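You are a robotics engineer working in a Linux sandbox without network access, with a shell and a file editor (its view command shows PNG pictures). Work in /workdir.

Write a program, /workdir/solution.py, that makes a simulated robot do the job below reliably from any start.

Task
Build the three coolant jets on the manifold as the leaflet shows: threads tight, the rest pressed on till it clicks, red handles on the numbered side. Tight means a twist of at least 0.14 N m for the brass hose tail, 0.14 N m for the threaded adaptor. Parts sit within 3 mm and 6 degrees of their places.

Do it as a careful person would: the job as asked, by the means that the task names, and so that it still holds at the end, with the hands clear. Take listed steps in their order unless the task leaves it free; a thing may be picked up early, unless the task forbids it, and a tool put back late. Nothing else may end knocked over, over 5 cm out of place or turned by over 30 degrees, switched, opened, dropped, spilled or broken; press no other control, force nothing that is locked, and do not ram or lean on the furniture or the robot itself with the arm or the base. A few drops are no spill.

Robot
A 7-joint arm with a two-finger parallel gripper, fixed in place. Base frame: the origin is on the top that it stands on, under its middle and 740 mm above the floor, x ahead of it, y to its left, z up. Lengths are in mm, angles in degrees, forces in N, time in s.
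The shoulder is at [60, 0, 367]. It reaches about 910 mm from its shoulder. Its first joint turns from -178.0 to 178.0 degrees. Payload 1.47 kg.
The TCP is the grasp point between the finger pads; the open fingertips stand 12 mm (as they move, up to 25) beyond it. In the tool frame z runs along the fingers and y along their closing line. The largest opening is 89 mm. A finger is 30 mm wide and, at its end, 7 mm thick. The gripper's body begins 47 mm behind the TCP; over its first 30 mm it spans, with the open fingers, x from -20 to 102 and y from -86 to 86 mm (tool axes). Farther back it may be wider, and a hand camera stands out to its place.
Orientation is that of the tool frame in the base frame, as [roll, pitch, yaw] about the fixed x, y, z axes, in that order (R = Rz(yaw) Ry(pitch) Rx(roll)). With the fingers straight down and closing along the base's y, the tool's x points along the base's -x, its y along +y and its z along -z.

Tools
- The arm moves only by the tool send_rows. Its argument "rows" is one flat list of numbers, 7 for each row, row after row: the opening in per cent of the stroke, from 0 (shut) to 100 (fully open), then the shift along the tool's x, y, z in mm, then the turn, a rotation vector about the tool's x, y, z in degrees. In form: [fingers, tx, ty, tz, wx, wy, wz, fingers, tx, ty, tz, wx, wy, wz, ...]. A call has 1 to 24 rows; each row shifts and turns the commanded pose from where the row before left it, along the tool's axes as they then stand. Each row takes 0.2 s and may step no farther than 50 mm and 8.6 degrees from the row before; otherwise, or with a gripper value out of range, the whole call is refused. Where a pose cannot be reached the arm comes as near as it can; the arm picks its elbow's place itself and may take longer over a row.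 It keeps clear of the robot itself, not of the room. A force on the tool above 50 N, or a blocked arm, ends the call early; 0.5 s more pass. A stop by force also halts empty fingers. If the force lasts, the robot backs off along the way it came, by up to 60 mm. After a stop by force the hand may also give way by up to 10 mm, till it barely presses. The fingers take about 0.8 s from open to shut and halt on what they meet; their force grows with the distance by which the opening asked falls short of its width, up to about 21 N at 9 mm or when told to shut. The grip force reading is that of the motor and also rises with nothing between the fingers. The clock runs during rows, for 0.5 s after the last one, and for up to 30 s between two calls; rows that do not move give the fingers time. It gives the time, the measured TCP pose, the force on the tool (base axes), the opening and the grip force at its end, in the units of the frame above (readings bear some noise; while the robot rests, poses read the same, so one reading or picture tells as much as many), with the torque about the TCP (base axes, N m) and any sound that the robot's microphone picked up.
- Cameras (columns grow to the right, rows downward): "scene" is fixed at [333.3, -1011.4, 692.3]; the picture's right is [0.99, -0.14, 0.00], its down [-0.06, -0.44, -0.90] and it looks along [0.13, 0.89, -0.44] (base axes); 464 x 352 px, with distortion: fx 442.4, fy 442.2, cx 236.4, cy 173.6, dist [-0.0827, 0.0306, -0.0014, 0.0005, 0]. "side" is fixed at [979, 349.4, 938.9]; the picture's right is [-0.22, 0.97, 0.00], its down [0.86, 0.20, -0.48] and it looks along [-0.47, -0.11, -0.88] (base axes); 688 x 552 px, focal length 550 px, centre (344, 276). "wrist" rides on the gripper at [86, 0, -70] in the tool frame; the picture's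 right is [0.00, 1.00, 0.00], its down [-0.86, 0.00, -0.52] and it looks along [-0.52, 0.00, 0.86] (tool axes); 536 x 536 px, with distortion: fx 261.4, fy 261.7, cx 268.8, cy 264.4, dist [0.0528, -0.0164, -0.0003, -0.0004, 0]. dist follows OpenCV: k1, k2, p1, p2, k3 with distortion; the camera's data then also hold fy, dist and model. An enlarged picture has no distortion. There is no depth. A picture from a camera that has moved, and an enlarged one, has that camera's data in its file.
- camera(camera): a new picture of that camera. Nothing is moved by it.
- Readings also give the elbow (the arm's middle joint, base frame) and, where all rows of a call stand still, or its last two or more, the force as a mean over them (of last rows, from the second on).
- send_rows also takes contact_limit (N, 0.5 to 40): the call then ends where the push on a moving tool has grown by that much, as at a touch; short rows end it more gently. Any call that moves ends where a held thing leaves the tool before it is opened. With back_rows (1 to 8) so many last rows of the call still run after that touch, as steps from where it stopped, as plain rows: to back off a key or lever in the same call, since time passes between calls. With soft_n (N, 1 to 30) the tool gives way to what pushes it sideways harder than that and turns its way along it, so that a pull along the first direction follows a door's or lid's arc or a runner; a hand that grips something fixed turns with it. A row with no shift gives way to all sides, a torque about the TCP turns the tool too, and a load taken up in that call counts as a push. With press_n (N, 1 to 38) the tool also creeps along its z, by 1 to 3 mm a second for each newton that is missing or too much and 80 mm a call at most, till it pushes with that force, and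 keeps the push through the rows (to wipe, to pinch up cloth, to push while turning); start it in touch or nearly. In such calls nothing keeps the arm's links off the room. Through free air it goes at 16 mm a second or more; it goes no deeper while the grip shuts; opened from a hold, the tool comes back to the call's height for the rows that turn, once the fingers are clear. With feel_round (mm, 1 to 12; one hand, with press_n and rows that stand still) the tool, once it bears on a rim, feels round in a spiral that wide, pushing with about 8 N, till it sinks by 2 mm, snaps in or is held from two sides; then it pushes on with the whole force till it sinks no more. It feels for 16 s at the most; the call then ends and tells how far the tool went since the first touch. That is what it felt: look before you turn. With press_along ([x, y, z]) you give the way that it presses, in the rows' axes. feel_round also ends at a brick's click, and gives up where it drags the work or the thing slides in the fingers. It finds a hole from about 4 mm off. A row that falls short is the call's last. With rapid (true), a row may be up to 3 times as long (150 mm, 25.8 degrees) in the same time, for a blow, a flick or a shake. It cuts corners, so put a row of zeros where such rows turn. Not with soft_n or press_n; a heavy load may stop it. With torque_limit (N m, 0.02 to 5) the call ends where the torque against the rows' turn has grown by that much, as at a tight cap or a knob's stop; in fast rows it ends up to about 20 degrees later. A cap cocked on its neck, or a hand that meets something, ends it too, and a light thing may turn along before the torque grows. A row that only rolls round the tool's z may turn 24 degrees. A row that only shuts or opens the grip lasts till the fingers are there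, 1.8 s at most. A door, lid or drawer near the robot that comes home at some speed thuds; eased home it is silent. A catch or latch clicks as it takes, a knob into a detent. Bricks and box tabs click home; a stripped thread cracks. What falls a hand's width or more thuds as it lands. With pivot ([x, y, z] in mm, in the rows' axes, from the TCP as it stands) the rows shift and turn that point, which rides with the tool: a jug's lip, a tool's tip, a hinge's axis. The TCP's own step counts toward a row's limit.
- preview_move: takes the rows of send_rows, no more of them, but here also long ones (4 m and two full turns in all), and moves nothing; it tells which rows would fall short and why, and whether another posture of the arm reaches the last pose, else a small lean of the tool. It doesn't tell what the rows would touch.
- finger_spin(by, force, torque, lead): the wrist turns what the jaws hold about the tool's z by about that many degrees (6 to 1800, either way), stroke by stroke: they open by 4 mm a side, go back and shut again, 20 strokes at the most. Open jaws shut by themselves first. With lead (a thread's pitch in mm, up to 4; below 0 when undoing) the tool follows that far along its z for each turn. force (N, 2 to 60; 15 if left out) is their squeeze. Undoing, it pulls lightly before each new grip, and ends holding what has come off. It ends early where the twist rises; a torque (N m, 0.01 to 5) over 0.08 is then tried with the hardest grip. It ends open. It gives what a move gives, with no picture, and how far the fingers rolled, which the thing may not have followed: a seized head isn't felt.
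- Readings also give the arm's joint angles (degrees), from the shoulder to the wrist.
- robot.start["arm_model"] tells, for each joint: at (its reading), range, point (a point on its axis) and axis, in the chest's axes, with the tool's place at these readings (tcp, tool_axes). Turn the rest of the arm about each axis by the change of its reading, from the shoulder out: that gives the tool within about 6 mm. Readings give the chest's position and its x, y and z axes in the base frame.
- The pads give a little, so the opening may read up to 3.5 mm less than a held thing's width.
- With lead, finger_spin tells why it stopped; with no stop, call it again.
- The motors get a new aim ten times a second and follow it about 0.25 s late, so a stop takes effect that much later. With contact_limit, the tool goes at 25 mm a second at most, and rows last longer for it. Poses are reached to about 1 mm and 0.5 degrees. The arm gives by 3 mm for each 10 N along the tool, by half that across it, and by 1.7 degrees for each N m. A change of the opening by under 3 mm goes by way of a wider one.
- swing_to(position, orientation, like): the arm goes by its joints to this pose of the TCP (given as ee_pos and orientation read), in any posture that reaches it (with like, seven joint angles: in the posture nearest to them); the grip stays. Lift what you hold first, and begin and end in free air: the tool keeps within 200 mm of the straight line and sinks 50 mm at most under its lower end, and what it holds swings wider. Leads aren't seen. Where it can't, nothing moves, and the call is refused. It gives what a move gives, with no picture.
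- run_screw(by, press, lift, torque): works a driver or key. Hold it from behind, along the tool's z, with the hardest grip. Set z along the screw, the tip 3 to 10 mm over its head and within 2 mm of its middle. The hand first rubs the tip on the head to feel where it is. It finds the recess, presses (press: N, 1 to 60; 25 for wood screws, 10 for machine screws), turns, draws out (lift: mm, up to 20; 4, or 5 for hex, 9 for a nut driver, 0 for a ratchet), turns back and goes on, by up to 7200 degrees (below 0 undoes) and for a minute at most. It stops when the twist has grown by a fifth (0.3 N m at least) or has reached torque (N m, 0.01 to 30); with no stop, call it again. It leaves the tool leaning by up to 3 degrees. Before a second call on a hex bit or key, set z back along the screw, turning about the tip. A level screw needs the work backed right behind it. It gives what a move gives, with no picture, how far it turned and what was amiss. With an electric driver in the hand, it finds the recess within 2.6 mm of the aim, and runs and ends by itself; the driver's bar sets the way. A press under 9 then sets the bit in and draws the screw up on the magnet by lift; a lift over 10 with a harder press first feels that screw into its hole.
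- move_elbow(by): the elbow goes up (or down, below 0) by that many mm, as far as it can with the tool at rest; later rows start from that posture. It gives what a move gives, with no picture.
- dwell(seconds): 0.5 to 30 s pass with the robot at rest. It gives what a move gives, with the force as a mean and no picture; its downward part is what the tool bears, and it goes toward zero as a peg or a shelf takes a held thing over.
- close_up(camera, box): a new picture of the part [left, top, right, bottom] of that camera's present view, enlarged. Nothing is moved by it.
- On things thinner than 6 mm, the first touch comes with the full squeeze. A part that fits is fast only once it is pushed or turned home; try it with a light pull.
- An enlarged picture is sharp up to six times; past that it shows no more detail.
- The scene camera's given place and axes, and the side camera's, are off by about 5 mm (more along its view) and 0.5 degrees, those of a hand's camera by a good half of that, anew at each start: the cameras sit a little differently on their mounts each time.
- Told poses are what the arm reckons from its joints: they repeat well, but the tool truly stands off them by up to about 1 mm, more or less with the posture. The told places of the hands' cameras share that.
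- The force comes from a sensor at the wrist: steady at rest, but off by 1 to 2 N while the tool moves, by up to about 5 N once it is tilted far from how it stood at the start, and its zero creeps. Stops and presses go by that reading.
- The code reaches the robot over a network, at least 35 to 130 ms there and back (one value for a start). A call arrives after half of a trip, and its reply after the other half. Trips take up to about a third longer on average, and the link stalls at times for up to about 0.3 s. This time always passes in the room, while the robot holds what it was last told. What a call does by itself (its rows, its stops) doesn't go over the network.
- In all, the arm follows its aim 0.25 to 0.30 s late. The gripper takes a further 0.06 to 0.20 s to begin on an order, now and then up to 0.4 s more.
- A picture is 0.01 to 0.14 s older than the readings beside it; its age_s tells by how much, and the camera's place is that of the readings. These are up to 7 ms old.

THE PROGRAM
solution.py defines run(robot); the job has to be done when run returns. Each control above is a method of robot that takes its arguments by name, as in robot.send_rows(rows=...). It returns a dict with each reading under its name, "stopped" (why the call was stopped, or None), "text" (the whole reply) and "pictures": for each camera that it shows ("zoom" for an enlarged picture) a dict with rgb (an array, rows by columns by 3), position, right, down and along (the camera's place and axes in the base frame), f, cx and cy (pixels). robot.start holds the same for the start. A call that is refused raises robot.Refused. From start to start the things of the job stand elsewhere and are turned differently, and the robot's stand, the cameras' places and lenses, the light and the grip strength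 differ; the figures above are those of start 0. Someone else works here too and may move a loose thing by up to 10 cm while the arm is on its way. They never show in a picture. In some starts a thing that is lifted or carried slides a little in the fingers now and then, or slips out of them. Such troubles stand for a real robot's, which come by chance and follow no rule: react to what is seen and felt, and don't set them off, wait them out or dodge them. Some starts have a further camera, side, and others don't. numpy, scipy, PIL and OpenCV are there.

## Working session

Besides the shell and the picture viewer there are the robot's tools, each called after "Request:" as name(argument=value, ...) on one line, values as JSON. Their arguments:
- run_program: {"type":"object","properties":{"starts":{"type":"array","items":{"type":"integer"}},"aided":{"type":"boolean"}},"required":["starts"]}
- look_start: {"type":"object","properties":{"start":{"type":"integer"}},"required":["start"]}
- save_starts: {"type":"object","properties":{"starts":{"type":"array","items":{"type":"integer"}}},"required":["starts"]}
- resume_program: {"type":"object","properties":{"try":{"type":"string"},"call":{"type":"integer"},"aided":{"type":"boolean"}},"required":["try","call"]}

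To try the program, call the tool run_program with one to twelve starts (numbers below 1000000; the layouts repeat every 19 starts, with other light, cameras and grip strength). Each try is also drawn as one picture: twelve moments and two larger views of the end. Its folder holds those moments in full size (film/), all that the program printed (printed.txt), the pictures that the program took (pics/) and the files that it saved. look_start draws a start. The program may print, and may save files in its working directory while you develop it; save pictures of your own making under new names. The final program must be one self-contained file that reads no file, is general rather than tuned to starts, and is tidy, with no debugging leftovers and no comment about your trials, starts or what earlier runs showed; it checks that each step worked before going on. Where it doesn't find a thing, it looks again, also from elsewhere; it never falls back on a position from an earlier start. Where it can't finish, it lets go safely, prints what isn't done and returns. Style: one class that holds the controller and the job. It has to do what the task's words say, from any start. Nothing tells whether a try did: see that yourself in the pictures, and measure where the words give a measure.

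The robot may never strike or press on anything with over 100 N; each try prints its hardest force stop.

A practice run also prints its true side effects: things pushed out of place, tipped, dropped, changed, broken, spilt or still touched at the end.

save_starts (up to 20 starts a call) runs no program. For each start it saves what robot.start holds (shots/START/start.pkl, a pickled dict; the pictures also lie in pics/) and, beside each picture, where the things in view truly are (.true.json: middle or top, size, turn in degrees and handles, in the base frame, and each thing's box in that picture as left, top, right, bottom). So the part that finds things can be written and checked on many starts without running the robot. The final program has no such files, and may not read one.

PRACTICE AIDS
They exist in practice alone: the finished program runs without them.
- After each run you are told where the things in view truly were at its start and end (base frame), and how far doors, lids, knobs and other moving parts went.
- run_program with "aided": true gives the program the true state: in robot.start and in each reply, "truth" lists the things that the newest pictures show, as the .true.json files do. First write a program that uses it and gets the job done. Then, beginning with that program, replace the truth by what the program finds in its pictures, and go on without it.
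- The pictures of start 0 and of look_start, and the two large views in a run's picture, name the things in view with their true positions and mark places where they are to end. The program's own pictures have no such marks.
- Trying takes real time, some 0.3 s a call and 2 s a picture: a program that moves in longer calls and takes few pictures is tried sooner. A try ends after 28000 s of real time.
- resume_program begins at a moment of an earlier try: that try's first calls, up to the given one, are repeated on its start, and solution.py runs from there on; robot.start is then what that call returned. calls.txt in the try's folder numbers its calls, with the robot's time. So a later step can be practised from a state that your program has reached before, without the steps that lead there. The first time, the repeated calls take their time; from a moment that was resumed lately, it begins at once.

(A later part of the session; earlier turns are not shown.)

```bash
cd /workdir; sed -n 1,330p dev/src/70_job.py
```

```text
    # Picking up and putting down

    @staticmethod
    def in_world(held, view):
        return Record(form=held.form, foot=view.tcp + view.tool @ held.foot, axes=view.tool @ held.axes)

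    def grasps(self, part, dearest=np.inf):
        """Ways to take a part that keep the hand clear of all else, the best first."""
        solids, screens = self.obstacles(without=[part]), self.screens
        handle = solids_of(part)[1:] if part.form is VALVE and standing(part) else []
        out_of_reach = set()
        for grip in self.grips[part.form.name]:
            if grip.cost > dearest or standing(part) and abs(grip.tilt) > 54:
                continue
            gap = grip.width + 17 + 4 * threaded(part.form) + 10 * (part.form is VALVE and not standing(part))
            shut, spread = self.hand_points(grip.width), self.hand_points(gap)
            poses = np.array([pose for pose in grip_poses(part, grip) if lowest(shut, pose) > 1.3
                              and tuple(pose[3:].round()) not in out_of_reach]).reshape(-1, 5)
            if not len(poses):
                continue
            poses = poses[(distances(carried(spread, poses), solids).min(1) > 2.5)
                          & (distances(carried(shut, poses), handle).min(1, initial=9) > 2)]
            options = []
            for pose in poses:
                axes = tool_axes(pose)
                load = Record(form=part.form, foot=(part.foot - pose[:3]) @ axes, axes=axes.T @ part.axes)
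                if not grip.lays and lowest(shut, placing_pose(load, np.zeros(3), 0)) < 1.3:
                    continue
                for way in ways_in(pose, self.hand_points(gap, load)):
                    track = in_steps(np.array(way[::-1]), 15)
                    room = distances(carried(spread, np.vstack([pose, track])), solids).min()
                    if room > 2.5 and distances(carried(points_of(load), track[1:]), solids).min() > 2:
                        cost = (abs(wrap(self.bearing(pose) + 180 - pose[3])) / 60 - min(room, 9) / 2
                                + abs(wrap(pose[3] - self.pose[3])) / 90
                                + 5 * blocked(self.eye_at(way[0]), middle_of(part)[None], screens)[0]
                                + 12 * len(handle) * abs(load.axes[1, 1]))
                        options.append(Record(grip=grip, gap=gap, pose=pose, way=way, cost=cost))
                        break
            for option in sorted(options, key=lambda option: option.cost):
                if any(self.plain_joints(pose) is None for pose in option.way):
                    out_of_reach.add(tuple(option.pose[3:].round()))
                else:
                    yield option

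    def approach(self, part, planned=None):
        """Brings the open hand over a part, and gives the grasp that is to follow.

        Grasps with the hand as in a planned one come first, those that have failed last.
        """
        alike = (grasp for grasp in self.grasps(part, planned.grip.cost + 3 if planned else 0)
                 if (abs(wrap(grasp.pose - planned.pose))[3:] < [31, 13]).all())
        untried = (grasp for grasp in self.grasps(part) if not self.has_failed(grasp.pose))
        for grasp in chain(islice(alike, 3), islice(untried, 40), islice(self.grasps(part), 10 * bool(self.failed))):
            if abs(self.state["finger_gap"] - grasp.gap) > 3:
                self.set_gap(grasp.gap)
            if self.go(grasp.way[0], grasp.pose):
                return grasp
        self.misses += 1
        if self.misses > 1:
            self.shove(part)
        raise Setback(f"no way was found to take a {part.form.name}", part.foot)

    def has_failed(self, pose):
        return any((abs(wrap(pose - other)) < [20, 20, 20, 25, 12]).all() for other in self.failed)

    def shoves(self, part):
        """Ways to push a part toward open bench with the shut fingers, as first and last poses, the best first."""
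        solids, shut, middle = self.obstacles(without=[part]), self.hand_points(0), middle_of(part)
        ways, steps = level(heading(self.manifold.axes[:, 0]) + np.arange(0, 360, 15)), np.arange(0, 161, 10)
        paths = middle + ways[:, None] * steps[:, None]
        room = distances(paths.reshape(-1, 1, 3), solids, 45).min(1).reshape(paths.shape[:2])
        free = np.logical_and.accumulate(room > min(room[0, 0], 14) - 3, axis=1) & (steps >= 30)
        worth = room - steps / 15 - self.awkwardness(paths) - 2 * np.maximum(self.off_bench(paths), 0) - 1e3 * ~free
        for k in np.argsort(-worth.max(1))[:free.any(1).sum()]:
            slides = np.r_[ways[k], 0, 0] * np.arange(-55, steps[worth[k].argmax()], 5)[:, None]
            for below, tilt, by in product((7, 3, -2), (0, 15, -15, 30, -30, 42, -42), (90, -90, 0, 180)):
                pose = np.r_[middle, heading(ways[k]) + by, tilt]
                pose[:3] -= tool_axes(pose)[:, 2] * FINGERTIP
                track = raised(pose, max(middle[2] - below, 2.5) - lowest(shut, pose)) + slides
                touch = (distances(carried(shut, track[:12]), solids_of(part)).min(1) < 4).argmax()
                track = track[max(touch - 1, 0):]
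                track = track[np.logical_and.accumulate(distances(carried(shut, track), solids).min(1) > 2)]
                if touch and len(track) > 6:
                    ends = np.vstack([np.linspace(hover_over(end, shut), end, 7) for end in track[[0, -1]]])
                    if distances(carried(shut, ends), solids).min() > 2 and not self.has_failed(track[0]):
                        yield track[0], track[-1]

    def shove(self, part):
        """Pushes a part that offers no grasp out of its corner."""
        self.set_gap(0)
        for first, last in islice(self.shoves(part), 40):
            if self.plain_joints(last) is not None and self.go(hover_over(first, self.hand_points(0)), first):
                self.failed.append(first)
                self.reach(first, step=10, contact_limit=5)
                self.move(last, step=5, contact_limit=5)
                part.foot = part.foot + (self.tcp - first[:3]) * [1, 1, 0]
                self.move(np.r_[self.tcp - 3 * unit(last - first)[:3], last[3:]])
                break

    def pick(self, part):
        """Takes a loose part after a last look from close by; one that only shows from afar is taken as seen."""
        self.untwist()
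        grasp = self.approach(part)
        for _ in range(3):
            view = self.snap(middle_of(part), 60)
            self.notice(view)
            alike = [other for other in self.loose if other.form is part.form]
            found = min(alike, key=lambda other: length(middle_of(other) - middle_of(part)), default=None)
            if found is None or length(middle_of(found) - middle_of(part)) > 40:
                if len(self.failed) >= 3:
                    break
                self.failed.append(grasp.pose)
                raise Setback(f"a {part.form.name} is no longer where it was", part.foot)
            part, grasp = found, self.approach(found, grasp)
            if length(self.tcp - view.tcp) < 25 and (self.axes.T @ view.tool).trace() > 2.7:
                break
        self.failed.append(grasp.pose)
        self.reach(*grasp.way[1:], step=10, contact_limit=6)
        self.set_gap(0)
        if not self.holding or self.state["finger_gap"] > grasp.grip.width + 11:
            raise Setback(f"the fingers did not close on the {part.form.name}", part.foot)
        self.loose = [other for other in self.loose if other is not part]
        self.held = Record(form=part.form, foot=(part.foot - self.tcp) @ self.axes, axes=self.axes.T @ part.axes,
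                           width=self.state["finger_gap"], tilt=grasp.pose[4],
                           direct=grasp.grip.direct and standing(part))
        self.held.foot[1] -= middle_of(self.held)[1]
        self.reach(*grasp.way[-2::-1], step=20)
        self.failed, self.misses = [], 0

    def check_held(self, view):
        """Measures how the held part sits in the fingers; of fits nearly as good, the least moved one counts."""
        held, tool = self.held, view.tool
        told = self.in_world(held, view)
        middle, ray = middle_of(told), unit(middle_of(told) - view.eye)
        scale = scale_at(view, middle)
        turns = [tool[:, 1]] + [told.axes[:, 2]] * (held.form is VALVE)
        guesses = []
        for tilt in (0, 10, -10, 20, -20, 35, -35, 50, -50, 70, -70, 90, -90):
            for depth in (0, 5, 10, -5):
                axes = rotvec(tool[:, 1] * tilt) @ told.axes
                foot = middle + ray * depth - axes[:, 2] * held.form.height / 2
                shift, score = match(view, contour(view, held.form, foot, axes), 0.5 * scale, 12 * scale)
                guesses.append((score - abs(tilt) / 300, foot + view.axes[:, :2] @ shift / scale, axes))
        fits = [refine(view, held.form, foot, axes, tool.T, turns)
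                for _, foot, axes in sorted(guesses, key=lambda guess: -guess[0])[:4]]
        unslid = refine(view, held.form, told.foot, told.axes, np.eye(3)[:2], turns)
        unslid = refine(view, held.form, unslid.foot, unslid.axes, tool.T, turns, reaches=(0.7, 0.5, 0.5))

        def doubt(fit):
            turned = length(fit.axes[:, 2] - told.axes[:, 2])
            return 0.12 * turned * (1 + turned)

        best = max(fits + [unslid], key=lambda fit: fit.score + 0.04 * (fit is unslid)
                   - 0.015 * length(middle_of(fit) - middle) - doubt(fit))
        if held.form is VALVE:
            turn_handle(view, best)
            turns = [tool[:, 1], best.axes[:, 2]]
            best = refine(view, VALVE, best.foot, best.axes, tool.T, turns, reaches=(1.2, 0.7, 0.5))
        if best.score > 0.35 + doubt(best):
            held.foot, held.axes = (best.foot - view.tcp) @ tool, tool.T @ best.axes
        return best.score

    def let_go(self):
        """Opens the fingers, and gives the part as they left it."""
        part = self.in_world(self.held, Record(tcp=self.tcp, tool=self.axes))
        gap, self.held = self.held.width + 16, None
        self.set_gap(gap)
        return part

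    def off_bench(self, places):
        """How far places lie outside the area that is known to be bench."""
        return (places[..., :2] @ self.bench[:, :2].T + self.bench[:, 2]).max(-1)

    def awkwardness(self, places):
        """A cost for places that lie toward the bench's front edge or the arm's own column."""
        return (np.maximum(-self.on_manifold(places)[..., 1] - 60, 0) + np.maximum(340 - self.radius(places), 0)) / 4

    def free_places(self):
        """Places on the bench, between the things that stood on it, where a part is easy to take; the best first."""
        cells = np.stack(np.meshgrid(np.arange(-400, 401, 15), np.arange(-175, 201, 15), 0), -1).reshape(-1, 3)
        cells = cells @ self.manifold.axes.T + self.manifold.foot
        cells = cells[(self.off_bench(cells) < -5) & (self.radius(cells) > 270) & (self.radius(cells) < 660)]
        room = distances(cells[:, None] + UP * np.array([[3], [30], [70]]), self.obstacles(), 70).min(1)
        room = np.minimum(room, np.min([length((cells - port.place)[:, :2]) for port in self.ports], 0) - 55)
        cost = length((cells - self.tcp)[:, :2]) / 15 + self.awkwardness(cells) - room
        for place in self.used_places:
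            cost += np.maximum(80 - length(cells - place), 0)
        return cells[room > 28][np.argsort(cost[room > 28])]

    def raised_places(self):
        """Free places between the holes of the strip and the block, where a far tilted hand clears other parts."""
        places = np.array([thing.foot + thing.axes @ [(first[0] + second[0]) / 2, 0, first[1]]
                           for thing in filter(None, (self.strip, self.manifold))
                           for first, second in zip(thing.form.rings, thing.form.rings[1:])])
        return places[distances(places[:, None] + UP * np.array([[22], [45]]), self.obstacles()).min(1) > 20]

    def left_at(self, pose):
        """How the held part comes to rest when it is let go at a pose."""
        part = self.in_world(self.held, Record(tcp=pose[:3], tool=tool_axes(pose)))
        if part.axes[2, 2] > 0.7:
            part.foot[2], part.axes = self.ground(part.foot, 5), turn(2, heading(part.axes[:, 0]))
        return part

    def handy(self, part, strictly):
        """Whether a part can be taken; strictly: for mounting if it stands, for standing it up if it lies."""
        grasp = next(self.grasps(part), None)
        if grasp is None or abs(wrap(self.bearing(part.foot) + 180 - grasp.pose[3])) > 140:
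            return False
        if not strictly:
            return True
        room = arm_room(arm_balls(self.model, self.plain_joints(grasp.pose))[None], self.obstacles()).min()
        return room > 2 * ARM_ROOM and (grasp.grip.direct if standing(part) else not grasp.grip.lays)

    def carry_to_free_place(self):
        """Brings the held part over a place from which it can be taken in a better grip; gives place and yaw."""
        places, turns = self.free_places(), np.array(sorted(range(-165, 166, 15), key=abs))
        for tried, step, least, strictly in ((places[:150:3], 30, 8, True), (self.raised_places(), 15, 6, True),
                                             (places[1::2], 15, 5, False)):
            for place in tried:
                for yaw in self.bearing(place) + 180 + turns[turns % step == 0]:
                    pose, hover, room = self.landing(place, yaw)
                    if room < least or self.plain_joints(pose) is None:
                        continue
                    left = self.left_at(pose)
                    if (standing(left) or not place[2]) and self.handy(left, strictly) and self.go(hover, pose):
                        return place, yaw
        raise Setback(f"no free place was found for a {self.held.form.name}")

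    def put_down(self):
        """Sets the held part down on the bench."""
        place, yaw = self.carry_to_free_place()
        view = self.snap(place + UP * 45, 75, fingers=False)
        self.check_held(view)
        self.notice(self.masked(view))
        pose, hover, room = self.landing(place, yaw)
        if room < 3 or not self.go(hover, pose):
            raise Setback("the place chosen for a part does not suit")
        self.reach(raised(pose, 5), step=15)
        self.move(raised(pose, -0.5), step=1.0, contact_limit=3)
        self.loose.append(self.left_at(self.pose))
        self.used_places.append(place)
        self.let_go()
        self.reach(hover, step=15)

    def landing(self, foot, yaw, without=()):
        """The pose that sets the held part on a place, the pose over it, and the open hand's room to its sides."""
        pose, shut = placing_pose(self.held, foot, yaw), self.hand_points(self.held.width, self.held)
        pose[2] += max(0.0, foot[2] + 1.2 - lowest(self.hand_points(self.held.width), pose))
        hover = hover_over(pose, shut)
        clouds = carried(self.hand_points(self.held.width + 16), np.linspace(hover, pose, 6))
        clouds[..., 2] = np.maximum(clouds[..., 2], foot[2] + 8.5)
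        return pose, hover, distances(clouds, self.obstacles(without)).min()

    # Building

    @staticmethod
    def seat(port, below):
        """Where the foot of a part ends up that goes on top of so many others."""
        if not below:
            return port.place - UP * THREAD_DEPTH
        under = port.parts[below - 1]
        return under.foot + under.axes[:, 2] * (under.form.height - SNAP_DEPTH)

    def in_the_way(self, port, form):
        """A loose part that the fingers could touch while they work at a port."""
        tips = self.seat(port, len(port.parts)) + UP * (form.grip + FINGERTIP)
        clouds = carried(self.hand_points(41), np.array([[*tips, yaw, 0] for yaw in range(0, 360, 20)]))
        return next((part for part in self.loose if distances(clouds, solids_of(part)).min() < 2.5), None)

    def fetch(self, port, form):
        """Ends with a part of this shape in a grip fit for mounting it; tells whether there was one."""
        for _ in range(8):
            if self.held and not (self.held.form is form and self.held.direct):
                self.put_down()
            if self.held:
                return True
            part = self.in_the_way(port, form)
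            if part and part.form is not form:
                self.pick(part)
                continue
            if not any(other.form is form for other in self.loose):
                self.search(port.place)
            alike = [other for other in self.loose if other.form is form]
            if not alike:
                return False
            self.pick(part or min(alike, key=lambda other: length((other.foot - port.place)[:2])))
        raise Setback(f"no {form.name} could be taken in a grip fit for mounting")

    def mounting_yaws(self):
        along = heading(self.manifold.axes[:, 0])
        if self.held.form is VALVE:
            return [along - heading(tool_axes(placing_pose(self.held, np.zeros(3), 0)) @ self.held.axes[:, 0])]
        if threaded(self.held.form):
            return self.spinning_yaw(self.manifold.foot) + np.array([0, -30, 30, -60, 60, -90, -120, -150])
        return along + np.array([90, -90, 60, 120, -60, -120, 0, 180])

    def spinning_yaw(self, place):
        """The yaw from which the wrist's strokes swing evenly about the middle of its range."""
        return self.bearing(place) + 180 + SPIN_STROKE / 2

    def carry_over(self, port, seat, height):
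        """Brings the held part so high over its seat, if need be from a fresh posture; gives the hand's yaw."""
        for afresh in (False, True):
            if afresh:
                self.take_posture(self.bearing(seat))
            for yaw in self.mounting_yaws():
                pose, _, room = self.landing(seat, yaw, port.parts)
                if room > 1 and self.go(raised(pose, height), pose):
                    return yaw
        self.held.direct = False
        raise Setback(f"the {self.held.form.name} can't be brought to its place in this grip")

    def mount_on(self, port):
        """Sets the held part into its port or presses it onto its jet, and lets go of it."""
        form, seat = self.held.form, self.seat(port, len(port.parts))
        depth = THREAD_DEPTH if threaded(form) else SNAP_DEPTH
        yaw = self.carry_over(port, seat, depth + 26)
        view = self.snap(seat + UP * (depth + 14 + form.height / 2), 50, fingers=False)
        self.check_held(view)
        under = port.parts[-1] if port.parts else Record(form=PORT, foot=port.place, axes=np.eye(3))
        fit = refine(view, under.form, under.foot, under.axes, np.eye(3)[:2], [])
        if fit.score > 0.45 and length(fit.foot - under.foot) < 4:
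            seat = seat + fit.foot - under.foot
        pose = placing_pose(self.held, seat, self.mounting_yaws()[0] if form is VALVE else yaw)
        if abs(pose[4]) > 15:
            self.held.direct = False
            raise Setback(f"the {form.name} has turned in the fingers")
        self.reach(raised(pose, depth + 3), step=12, within=0.8)
        if threaded(form):
```

```bash
cd /workdir; sed -n 330,580p dev/src/70_job.py
```

```text
        if threaded(form):
            self.set_in(pose)
        fast = not threaded(form) and self.push(pose[:3], 20)
        part = self.let_go()
        part.fast, part.turned = fast, 0.0
        port.parts.append(part)
        self.reach(raised(self.pose, form.height - form.grip + CLEARANCE), step=15)

    def set_in(self, seated):
        """Lowers a threaded part into its port till it rests on the thread."""
        resting = raised(seated, THREAD_DEPTH - THREAD_FREE)
        self.move(raised(resting, -1), step=1.5, contact_limit=4)
        if self.tcp[2] > resting[2] + 2.5:
            self.send(self.still(4), press_n=8, feel_round=4)
        if self.tcp[2] > resting[2] + 2.5:
            self.held.direct = False
            raise Setback(f"the {self.held.form.name} did not go into its port")

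    def push(self, home, hardest):
        """Pushes down toward a place till a part clicks; tells whether one did.

        A jet comes apart when it is bent, so the hand gives way to what it feels from the side.
        """
        before, slack = len(self.sounds), self.force
        for _ in range(40):
            felt = self.force - slack
            if self.sounds[before:] or felt[2] > hardest or self.tcp[2] < home[2] - 6:
                break
            sideways = 0.5 * felt + 0.4 * (home - self.tcp)
            down = (2.0 if felt[2] < 1.2 else 1.3) * np.clip(1.6 - 0.5 * length(felt[:2]), 0, 1)
            self.nudge(np.r_[sideways[:2], -down])
        self.nudge(self.tcp - 0.7 * UP - self.commanded[0])
        return self.sounds[before:][-1:] == ["snap"]

    def hover_above(self, part, turned):
        """Brings the open hand right over a part on the manifold, turned by about so much."""
        place = part.foot + UP * (part.form.height + CLEARANCE + FINGERTIP)
        if turned or length(self.tcp - place) > 15:
            yaws = self.pose[3] + turned + np.array([0, -140, 40, -40, 100, -100, 180])
            if not any(self.go(np.r_[place, yaw, 0]) for yaw in yaws):
                raise Setback(f"no way was found to the {part.form.name} on the manifold")

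    def check_top(self, part, seat):
        """Measures the pose of the part that went on last, if need be from a second side; tells whether it is there."""
        turns = [UP] if threaded(part.form) else np.eye(3)[:2 + bool(part.form.symmetry)]
        for turned in (0, 70):
            self.hover_above(part, turned)
            view = self.snap(middle_of(part), 40)
            fits = []
            for rise in (0, 4, 8, 11):
                fit = fit_standing(view, part.form, seat + UP * rise, 3)
                for _ in range(2):
                    fit = refine(view, part.form, fit.foot, fit.axes, np.eye(3), turns)
                fits.append(fit)
            fit = max(fits, key=lambda fit: fit.score)
            if judge(view, fit) > 0.45:
                joint = fit.foot + fit.axes[:, 2] * JOINT
                ray = joint - view.eye
                part.foot = fit.foot - ray * ((joint - seat)[:2] @ ray[:2]) / (ray[:2] @ ray[:2])
                part.axes = fit.axes
                return True
        return False

    def close_in(self, part, gap, yaw):
        """Lowers the open fingers round a part on the manifold, at about this yaw; gives the height they left."""
        grip, height = self.grips[part.form.name][0], self.tcp[2]
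        poses = grip_poses(part, grip)
        poses = poses[np.argsort(abs(wrap(poses[:, 3] - yaw)))][:3]
        if abs(wrap(poses[0, 3] - self.pose[3])) > 45:
            self.untwist()
        self.set_gap(gap)
        for pose in poses:
            pose[4] = np.degrees(np.arcsin(part.axes[:, 2] @ level(pose[3])))
            pose[:3] = part.foot - tool_axes(pose) @ grip.foot
            pose[:3] += tool_axes(pose)[:, 1] * (tool_axes(pose)[:, 1] @ (middle_of(part) - pose[:3]))
            if self.go(np.r_[pose[:2], height, pose[3:]], pose):
                self.reach(pose, step=10, contact_limit=6)
                return height
        raise Setback(f"no way was found to the {part.form.name} on the manifold")

    def tighten(self, part):
        """Screws a part in, quickly at first; tells whether the twist at the wrist rose to what is tight."""
        height = self.close_in(part, 38, self.spinning_yaw(part.foot))
        spread, slack = self.opening, self.state["ft_torque"][2]
        self.opening = 0.0

        def turning(by, step):
            return [[0, 0, 0, THREAD_LEAD * step / 360, 0, 0, step]] * round(by / step)

        back = [[spread, 0, 0, 0, 0, 0, 0]] + [[spread, 0, 0, 0, 0, 0, -24]] * round(SPIN_STROKE / 24)
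        for _ in range(12):
            step = 24 if part.turned + SPIN_STROKE < THREAD_TURN - 90 else 4
            if self.send(self.still() + turning(SPIN_STROKE, step) + back, torque_limit=0.08):
                break
            part.turned += SPIN_STROKE
        for _ in range(16):
            tight = self.state["ft_torque"][2] - slack > TIGHT
            if tight or self.send(turning(2.5, 2.5)):
                break
        self.set_gap(38)
        self.commanded = self.tcp, self.axes
        self.reach(np.r_[self.tcp[:2], height, self.pose[3], 0], step=15)
        return tight

    def press_top(self, part, rise):
        """Presses a perched part home with the shut fingers; tells whether it clicked."""
        above = self.pose
        touch = np.r_[part.foot + UP * (part.form.height + FINGERTIP), above[3], 0]
        self.set_gap(0)
        self.reach(raised(touch, 3), within=0.8)
        clicked = self.push(touch[:3] - UP * rise, 35)
        self.reach(raised(touch, 12))
        self.set_gap(42)
        self.reach(above)
        return clicked

    def twist(self, valve, askew):
        """Turns a valve on its ball by so much."""
        height = self.close_in(valve, 42, heading(valve.axes[:, 0]) + 90)
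        self.set_gap(0)
        self.move(self.pose + [0, 0, 0, askew, 0], step=2)
        self.set_gap(42)
        self.reach(np.r_[self.tcp[:2], height, self.pose[3], 0], step=15)

    def secure(self, port):
        """Checks the part that went on last, and works till it is fast and rightly turned; tells whether it is."""
        part, seat = port.parts[-1], self.seat(port, len(port.parts) - 1)
        for attempt in range(6):
            part.fast = part.fast and self.sounds[-1:] != ["pop"]
            if not self.check_top(part, seat):
                if not part.fast:
                    port.parts.pop()
                    raise Setback(f"the {part.form.name} did not stay in its place", port.place)
                part.foot = seat
            rise = part.foot[2] - seat[2]
            askew = wrap(heading(self.manifold.axes[:, 0]) - heading(part.axes[:, 0])) * (part.form is VALVE)
            if threaded(part.form) and not (part.fast and rise < 2):
                part.fast = self.tighten(part)
            elif not part.fast:
                part.fast = self.press_top(part, rise)
            elif abs(askew) > (3.5 if attempt < 3 else 6):
                self.twist(part, askew)
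            else:
                upright = lean_of(part) < 7
                part.foot, part.axes = seat, turn(2, heading(part.axes[:, 0]))
                return upright
        return False

    def stands(self, top):
        """Whether the uppermost part of a jet shows in its place, from one side or another."""
        for by in (0, 80, -80):
            yaws = self.bearing(top.foot) + 180 + by + np.array([0, -30, 30])
            view = self.look(top.foot + UP * top.form.height, 60, 200, yaws)
            if view and judge(view, fit_standing(view, top.form, top.foot, 4)) > 0.45:
                return True
        return False

    def intact(self):
        """Whether the jets still stand; they are looked at once a joint has been heard to come apart."""
        if "pop" in self.sounds:
            self.fallen = [number for number, port in enumerate(self.ports)
                           if len(port.parts) > 1 and not self.stands(port.parts[-1])]
            self.sounds.clear()
        return not self.fallen

    def recover(self, port, form, place):
        """After a setback: backs away upward, and looks for what may have moved or fallen."""
        fell_in_place = False
        if self.held and not self.holding:
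            part, self.held = self.in_world(self.held, Record(tcp=self.tcp, tool=self.axes)), None
            fell_in_place = part.form is form and length((part.foot - port.place)[:2]) < 12
            self.call("dwell", seconds=2)
        if self.holding and not (self.held or self.opening):
            self.set_gap(self.state["finger_gap"] + 16)
        rise = TRAVEL_FLOOR - lowest(self.hand_points(self.state["finger_gap"], self.held), self.pose)
        self.move(raised(self.pose, max(rise, 30)), step=15, contact_limit=10)
        if not self.held:
            self.set_gap(45)
        if fell_in_place:
            part.foot, part.fast, part.turned = self.seat(port, len(port.parts)), False, 0.0
            port.parts.append(part)
        elif self.held:
            self.take_posture(self.bearing(self.manifold.foot))
        else:
            self.look_around(place)

    def look_around(self, place):
        """Looks at the bench round a place, and farther if a part is still lacking."""
        self.untwist()
        view = self.look(place * [1, 1, 0] + UP * (self.ground(place, 15) + 15), 150, 330)
        if view:
            self.notice(view)
        else:
            self.take_posture(self.bearing(self.manifold.foot))
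        self.search(place)

    def add(self, port, form):
        """Adds one part to a port or its jet; tells whether it is fast there."""
        count, trouble, self.used_places = len(port.parts) + 1, None, []
        for _ in range(16):
            try:
                if trouble:
                    self.recover(port, form, trouble[1] if len(trouble) > 1 else self.tcp)
                if len(port.parts) < count:
                    if not (self.fetch(port, form) and self.intact()):
                        return False
                    self.mount_on(port)
                fast = self.secure(port)
                return self.intact() and fast
            except Setback as setback:
                trouble = setback.args
                print(f"Trying again, as {trouble[0]}.")
        return False

    def withdraw(self):
        """Sets down whatever the fingers still hold, and takes the hand well clear of the work."""
        for attempt in range(4):
            try:
                if self.held and self.holding:
                    if attempt:
                        self.take_posture(self.bearing(self.manifold.foot))
                    self.put_down()
                self.held = None
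                self.set_gap(45)
                self.move(raised(self.pose, 30), step=15, contact_limit=10)
                self.go(raised(self.pose, 70))
                return
            except Setback as setback:
                print(f"The hand is not clear yet, as {setback.args[0]}.")

    def build(self):
        """Does the job step by step; gives what is left undone, if anything."""
        if not self.survey():
            return "everything, as the manifold was not found"
        for form, numbers in STEPS:
            for number in numbers:
                added = self.add(self.ports[number], form)
                if self.fallen:
                    return f"the jet at port {self.fallen[0]}, which has come apart, and the steps still to come"
                if not added:
                    return f"the {form.name} at port {number or 'IN'}, and all that follows"
        return None

    def run(self):
        undone = self.build()
        self.withdraw()
        print(f"Not done: {undone}." if undone else "The three jets are built.")
```

```bash
cd /workdir; cat dev/src/65_map.py; sed -n 1,235p dev/src/40_arm.py
```

```text
    # Keeping track of the loose parts

    def on_manifold(self, place):
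        """A place in the manifold's own frame."""
        return (place - self.manifold.foot) @ self.manifold.axes

    def ground(self, places, margin=0.0):
        """The height of what lies under places, with the manifold and the strip taken wider by a margin."""
        heights = np.zeros(np.shape(places)[:-1])
        for thing in filter(None, (self.manifold, self.strip)):
            own = (places - thing.foot) @ thing.axes
            for corners, _, high in thing.form.prisms:
                heights = np.maximum(heights, high * (abs(own[..., :2]) < corners.max(0) + margin).all(-1))
        return heights

    def rests(self, part):
        """Whether a part neither floats over what lies under it nor sinks into it."""
        points = points_of(part)
        borne = part.foot[None] if standing(part) else points
        return (borne[:, 2] - self.ground(borne, 3)).min() < 3 and (points[:, 2] - self.ground(points, -3)).min() > -3

    def identify(self, view, pixel, expected=None):
        """The part that shows at a pixel, standing or lying, if there is one; an expected shape may show faintly."""
        place = on_plane(view, pixel, 24.0)
        forms = likely_shapes(view, pixel, scale_at(view, place))
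        heights = np.unique(self.ground(place + level(np.arange(0, 360, 30)) * np.array([0, 9, 18])[:, None, None]))
        best = Record(form=PORT, score=0.0)
        for fitter, rise, reach, sure in ((fit_standing, 24.0, 19, 0.7), (fit_lying, 12.0, 22, 1.0)):
            for form in forms:
                for z in heights:
                    fit = fitter(view, form, on_plane(view, pixel, z + rise) - UP * rise, reach)
                    if fit.score > 0.8 * best.score:
                        fit.score = judge(view, fit) * (1.0 if self.rests(fit) else 0.75)
                        best = max(best, fit, key=lambda each: each.score)
            if best.score > sure:
                break
        return best if best.score > (0.38 if best.form is expected else 0.5) and wholly_shown(view, best) else None

    def parts_in(self, view, known=()):
        """The loose parts that a view shows, other than the known ones."""
        plate = self.fixtures[0]
        known = [*known, *self.built]
        hidden = covered(view, [corners_of(body) for body in STAND + self.fixtures if body is not plate])
        for part in known:
            hidden |= silhouette(view, part)
        scale = scale_at(view, on_plane(view, np.array(hidden.shape[::-1]) / 2, 20.0))
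        hidden = widened(hidden | (view.free < 1), 2 * scale)
        parts = []
        for pixel in busy_spots(view, scale, hidden):
            along, across, _ = self.on_manifold(on_plane(view, pixel, 24.0))
            if hidden[int(pixel[1]), int(pixel[0])] > 1 or abs(along) > 560 or not -240 < across < 400:
                continue
            part = self.identify(view, pixel)
            if part and apart(part, parts + known):
                parts.append(part)
                hidden[widened(silhouette(view, part), 3 * scale) > 0] = 2
        return parts

    def sees(self, view, places):
        """Which places on the bench a view shows so well that a part there would be found."""
        ring = level(np.arange(0, 360, 90))
        around = np.vstack([18 * ring, 9 * ring + 52 * UP])
        shown = in_sight(view, project(view, places[:, None] + around)).all(1) & overlooks(view, places + UP * 30)
        return shown & ~blocked(view.eye, places + UP * 12, self.screens)

    def notice(self, view):
        """Brings what is known of the loose parts up to date with a view."""
        held = [self.in_world(self.held, view)] if self.held else []
        kept, confirmed = [], []
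        for part in self.loose:
            if wholly_shown(view, part):
                fit = fit_standing(view, part.form, part.foot, 6) if standing(part) else None
                if fit is None or judge(view, fit) < 0.68 or not self.rests(fit):
                    fit = self.identify(view, project(view, middle_of(part)), part.form)
                if fit and apart(fit, confirmed + held + self.built):
                    confirmed.append(fit)
                    continue
            kept.append(part)
        cut_off = [part for part in kept if not wholly_shown(view, part)]
        found = confirmed + self.parts_in(view, confirmed + held + cut_off)
        for part in kept:
            if apart(part, found) and not self.sees(view, (middle_of(part) * [1, 1, 0])[None])[0]:
                found.append(part)
        self.loose = found

    def lacking(self):
        """The shapes of which fewer parts are known than the job needs."""
        known = self.loose + self.built + [self.held] * bool(self.held)
        return [form for form, ports in STEPS if sum(part.form is form for part in known) < len(ports)]

    def search(self, near):
        """Looks over the bench, from a place outward, till no part is lacking or all has been seen twice."""
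        cells = np.stack(np.meshgrid(np.arange(-500, 501, 25), np.arange(-200, 301, 25), 0), -1).reshape(-1, 3)
        cells = cells @ self.manifold.axes.T + self.manifold.foot
        column = cells[:, None] + UP * np.array([[20], [45], [70]])
        cells = cells[(distances(column, STAND + self.fixtures).min(1) > 10) & (self.radius(cells) < 900)]
        for half, distance, tilts in ((190, 400, (13, 0, 28, -15, -28, 45)), (130, 300, (-10, 30, 13, -28, 45))):
            unseen = cells
            while self.lacking() and len(unseen):
                crowd = (length(cells[:, None] - unseen) < half * 0.9).sum(1)
                target = cells[np.argmax(crowd * np.exp(-length(cells - near) / 500))]
                self.untwist()
                view = self.look(target + UP * 15, half, distance, tilts=tilts)
                left = unseen
                if view:
                    self.notice(view)
                    left = unseen[~self.sees(view, unseen)]
                if len(left) == len(unseen):
                    hard = unseen[length(unseen - target).argmin()]
                    view = self.look(hard + UP * 15, 100, 280, tilts=tilts)
                    if view:
                        self.notice(view)
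                    left = unseen[length(unseen - hard) > 70]
                unseen = left

    def footprint(self):
        """The edges of the area that what stands on the bench shows to be bench."""
        stood = [points_of(thing) for thing in (self.manifold, self.strip, self.leaflet, *self.loose) if thing]
        stood = np.vstack(stood + [corners_of(STAND[1])])
        return ConvexHull(stood[stood[:, 2] < 20, :2]).equations

    def survey(self):
        """Finds the fixed things and the parts; tells whether the manifold is among them."""
        for _ in range(3):
            try:
                if self.bounds or self.find_fixtures():
                    self.search(self.manifold.foot)
                    self.bench = self.footprint()
                    return True
            except Setback as setback:
                print(f"Looking again, as {setback.args[0]}.")
        return False

# The arm and what is in its way

def arm_frames(model, joints):
    """Joint points, joint axes, and the tool's place and axes, from the chest, at these angles."""
    axes, shift = np.eye(3), np.zeros(3)
    points, lines = [], []
    for point, line, step in zip(model.points, model.axes, rotvec(model.axes * (joints - model.at)[:, None])):
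        points.append(axes @ point + shift)
        lines.append(axes @ line)
        shift = shift + axes @ (point - step @ point)
        axes = axes @ step
    return np.array(points), np.array(lines), axes @ model.tcp + shift, axes @ model.tool


def arm_balls(model, joints):
    """The centres of balls that fill the arm from the elbow on; its brackets stand out along the joints' axes."""
    points, lines, _, _ = arm_frames(model, joints)
    forearm = np.array([(-70, -260, 0), (0, -260, 0), (0, -215, 0), (0, -170, 0), (0, -135, -28), (0, -90, -48),
                        (0, -45, -48), (0, 0, -50), (0, 0, -15), (0, 0, 22)])
    return np.vstack([points[3], points[3] - 70 * lines[3], points[5] + forearm @ lines[3:6]]) + model.chest


def arm_room(balls, solids):
    """The room between each set of the arm's balls and each solid, and the bench."""
    return np.c_[distances(balls, solids, ARM_RADIUS + 3 * ARM_ROOM), balls[..., 2].min(1) + 4] - ARM_RADIUS


def follow(model, joints, poses, rounds=8, slack=0.0):
    """The joint angles along poses, by least joint motion; None if out of reach."""
    track, (low, high) = [], model.limits.T
    for place, axes in zip(poses[:, :3] - model.chest, tool_axes(poses)):
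        for attempt in range(rounds + 1):
            points, lines, tcp, tool = arm_frames(model, joints)
            error = np.r_[(place - tcp) / 300, Rotation.from_matrix(axes @ tool.T).as_rotvec()]
            if length(error) < 0.004:
                break
            if attempt == rounds:
                return None
            jacobian = np.vstack([np.cross(lines, tcp - points).T / 300, lines.T])
            step = jacobian.T @ np.linalg.solve(jacobian @ jacobian.T + 4e-4 * np.eye(6), error)
            joints = joints + np.degrees(step / max(1.0, abs(step).max() / 0.4))
        if (joints < low - slack).any() or (joints > high + slack).any():
            return None
        track.append(joints)
    return track


def in_steps(poses, step=45.0, angle=8.0):
    """The poses after the first, with more between them so that no step is longer than given."""
    dense = []
    for start, end in zip(poses[:-1], poses[1:]):
        change = end - start
        count = int(np.ceil(max(length(change[:3]) / step, length(change[3:]) / angle, 1e-6)))
        dense.extend(start + change * (k + 1) / count for k in range(count))
    return np.array(dense)


def hand_boxes(gap):
    """Boxes (low corner, high corner) in the tool frame that enclose the hand at this opening."""
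    tip = FINGERTIP - 55 + np.sqrt(55 ** 2 - (gap / 2 - 8.2) ** 2) + 0.2
    boxes = [((-22, -52, -90), (30, 52, -47)), ((-36, -52, -150), (36, 52, -90)),
             ((-58, -19, -127), (-34, 19, -88)), ((70, -15, -108), (106, 15, -60)),
             ((30, -6, -130), (80, 6, -95)), ((-40, -40, -290), (40, 40, -150))]
    for side in (1, -1):
        for half, out, low, high in ((15, 7, -13, 0), (15, 14, -42, -13), (16, 24, -55, -42), (9, 50, -85, -55)):
            inner, outer = sorted((side * gap / 2, side * (gap / 2 + out)))
            boxes.append(((-half, inner, tip + low), (half, outer, tip + high)))
    return np.array(boxes, float)


def skin(boxes):
    """Points on the faces of boxes, the closer together the nearer a box is to the fingertips."""
    points = []
    for low, high in boxes:
        counts = np.ceil((high - low) / np.interp(high[2], [-150, -90, 0], [30, 14, 8])).astype(int) + 1
        grid = np.stack(np.meshgrid(*map(np.linspace, low, high, counts)), -1).reshape(-1, 3)
        points.append(grid[(np.isclose(grid, low) | np.isclose(grid, high)).any(1)])
    return np.vstack(points)


def solid(centre, half, axes=np.eye(3), radius=0.0, owner=None):
    """A box, widened all round its z by a radius."""
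    centre, half = np.array(centre, float), np.array(half, float)
    extent = abs(axes) @ (half + [radius, radius, 0])
    return Record(centre=centre, half=half, axes=axes, radius=radius, owner=owner,
                  low=centre - extent, high=centre + extent)


def solids_of(thing):
    """Solids that enclose a thing."""
    form, solids = thing.form, []
    if len(form.profile):
        half = form.height / 2
        solids.append(solid(thing.foot + thing.axes[:, 2] * half, (0, 0, half), thing.axes,
                            form.profile[:, 1].max(), thing))
    for corners, low, high in form.prisms:
        first, last = np.r_[corners.min(0), low], np.r_[corners.max(0), high]
        centre, half = thing.foot + thing.axes @ (first + last) / 2, (last - first) / 2
        if len(corners) == 4:
            solids.append(solid(centre, half, thing.axes, 0, thing))
        else:
            solids.append(solid(centre, half * UP, thing.axes, length(corners).max(), thing))
    return solids


def corners_of(body):
    """Points whose hull is a solid, with more between its ends."""
    rim = level(np.arange(0, 360, 22.5))
    rim = rim * body.radius + np.sign(rim.round(3)) * body.half
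    return np.vstack([rim + UP * z for z in np.linspace(-1, 1, 9) * body.half[2]]) @ body.axes.T + body.centre


def distances(clouds, solids, cap=30.0):
    """The least distance from each cloud of points to each solid, up to a cap."""
    result = np.full((len(clouds), len(solids)), cap)
    low, high = clouds.min(1), clouds.max(1)
    for k, body in enumerate(solids):
        near = ((low < body.high + cap) & (high > body.low - cap)).all(1)
        if near.any():
            local = np.maximum(abs((clouds[near] - body.centre) @ body.axes) - body.half, 0)
            side = np.maximum(np.hypot(local[..., 0], local[..., 1]) - body.radius, 0)
            result[near, k] = np.minimum(np.hypot(side, local[..., 2]).min(1), cap)
    return result


def carried(points, poses):
    """Where points of the tool frame are at each pose."""
    return points @ np.swapaxes(tool_axes(poses), 1, 2) + poses[:, None, :3]


def grips_of(form):
    """Ways to hold a part that squeeze it squarely, the best first.

    A grip gives the part's foot in the tool frame and the tool's tilt at which the part is upright.
    The direct ones are fit for mounting it; those that lay it can only move it on its side. One that
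    takes a lying part by its ends gives the part's middle and the tool's own tilt instead.
    """
    along, across = np.meshgrid(np.arange(0.25, form.height, 0.5), np.arange(-12, 12.1))
    radius = np.interp(along, *form.profile.T)
    radius[threaded(form) & (along > 10) & (along < 21)] = 12.5
    half = np.sqrt(np.maximum(radius ** 2 - across ** 2, 0))
    grips = []
    leaning = MOST_TILT + np.arange(0, form.lean + 1, 4)
    for tilt in (0, 12, -12, 24, -24, 34, -34, 44, -42, 54, 60, *leaning, 90, 106, 125, -90, -106):
        up, side = turn(1, -tilt) @ -UP, turn(1, -tilt)[:, 0] * (1 if tilt >= 0 else -1)
        corner = np.array([-15 if tilt >= 0 else 15, 0, FINGERTIP])
        lays = abs(tilt) > MOST_TILT + form.lean or tilt < LEAST_TILT
        heights = np.union1d(np.arange(2, 42, 4 if abs(tilt) < 60 else 2), form.grip)
        for height in np.arange(-14, 30, 4) if lays else heights:
            for offset in np.arange(-3, 22, 6) if abs(tilt) < 60 else np.arange(-15, 7, 1.0):
                foot = corner - up * height + side * offset
                x, z = (foot[k] + up[k] * along + side[k] * across for k in (0, 2))
                beyond = np.maximum(abs(x) - 15, z - FINGERTIP)
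                width = 2 * half[beyond < 1].max(initial=0)
                cover = -beyond[(across == 0) & (2 * half > width - 0.8)]
                if width > 12 and (cover > 1).sum() >= 5:
                    contact = np.clip(np.clip(cover, 0, 6).sum() / 12, 1.5, 10)
                    direct = tilt == 0 and height == form.grip and abs(foot[0]) < 7
                    cost = (10 * (not direct) + 10 * lays + abs(tilt) / 12 + (26 - width) / 6 + 6 / contact
                            + abs(height - form.grip) / 30 + abs(foot[0]) / 10 * (tilt == 0))
                    grips.append(Record(tilt=tilt, foot=foot, width=width, direct=direct, lays=lays, ends=False,
                                        cost=cost))
        for offset in (0, 4, -4, -8) if abs(tilt) < 55 else ():
            middle = corner + up * 9.5 + side * (max(0.0, 15 - 0.38 * abs(tilt)) + offset)
            grips.append(Record(tilt=tilt, middle=middle, width=form.height, direct=False, lays=True, ends=True,
                                cost=27 + abs(tilt) / 12 + abs(offset) / 4))
    return sorted(grips, key=lambda grip: grip.cost)


def grip_poses(part, grip):
    """The tool poses at which a grip takes a part as it stands or lies."""
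    axis, form, tilts = part.axes[:, 2], part.form, grip.tilt
    own = heading(part.axes[:, 0])
    if grip.ends:
        yaws = heading(axis) + np.array([] if standing(part) else [90, -90])
    elif not standing(part):
        yaws, tilts = heading(axis) + np.array([180, 0]), grip.tilt + np.array([-1, 1]) * lean_of(part)
    elif threaded(form):
        yaws = own + np.arange(30, 390, 60.0)
    elif form is VALVE and grip.direct:
        yaws = own + 90 + np.array([0, 8, -8, 15, -15])
    else:
        yaws = own + np.arange(0, 360, 15.0)
    poses = np.c_[np.zeros((len(yaws), 3)), yaws, np.broadcast_to(tilts, yaws.shape)]
    place, in_tool = (middle_of(part), grip.middle) if grip.ends else (part.foot, grip.foot)
    poses[:, :3] = place - tool_axes(poses) @ in_tool
    if grip.ends:
        poses[:, 2] += max(0.0, points_of(part)[:, 2].min() + 11.5 - place[2])
    return poses[(poses[:, 4] > LEAST_TILT - 4) & (poses[:, 4] <= MOST_TILT)]


def placing_pose(held, place, yaw):
    """The tool pose that stands a held part on a place, or lays it there if the tool can't tilt so far."""
    upright = np.degrees(np.arctan2(held.axes[0, 2], -held.axes[2, 2]))
    tilt, anchor = np.clip(upright, LEAST_TILT, MOST_TILT), held.foot
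    if abs(held.axes[1, 2]) > 0.7:
        tilt, anchor = held.tilt, middle_of(held)
    elif abs(upright - tilt) > held.form.lean + 5:
        tilt, anchor = upright - np.sign(upright) * LYING_LEAN, middle_of(held)
    pose = np.array([0, 0, 0, yaw, tilt])
    pose[:3] = np.r_[(place - tool_axes(pose) @ anchor)[:2], place[2] - lowest(points_of(held), pose)]
    return pose


def lowest(points, pose):
    return (points @ tool_axes(pose)[2]).min() + pose[2]


def hover_over(pose, points, way=UP):
    """The pose at travelling height from which to come in on a pose."""
    return np.r_[pose[:3] + way / way[2] * max(TRAVEL_FLOOR - lowest(points, pose), 25), pose[3:]]


def ways_in(pose, points):
    """Ways to come in on a pose: straight down, along the fingers, or along the bench and under something."""
    yield [hover_over(pose, points), pose]
    if abs(pose[4]) > 5:
        back = -tool_axes(pose)[:, 2]
        yield [hover_over(pose, points, back), pose]
        aside = np.r_[pose[:3] + 60 * unit(back * [1, 1, 0]) + 4 * UP, pose[3:]]
        yield [hover_over(aside, points), aside, pose]


def blocked(eye, targets, solids):
    """Which targets a solid hides from an eye."""
    steps = np.r_[np.arange(12, 130, 9), np.arange(135, 420, 24)][:, None]
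    steps = np.minimum(steps, length(eye - targets)[:, None, None])
    return distances(targets[:, None] + unit(eye - targets)[:, None] * steps, solids, 1.0).min(1) < 1


STAND = [solid((-5, 45, 80), (136, 176, 21)), solid((0, 0, 30), (0, 0, 30), radius=112),
         solid((60, 0, 108), (0, 0, 8), radius=66), solid((60, 0, 265), (0, 0, 165), radius=56),
         solid((-95, 170, 600), (0, 0, 500), radius=45)]
```

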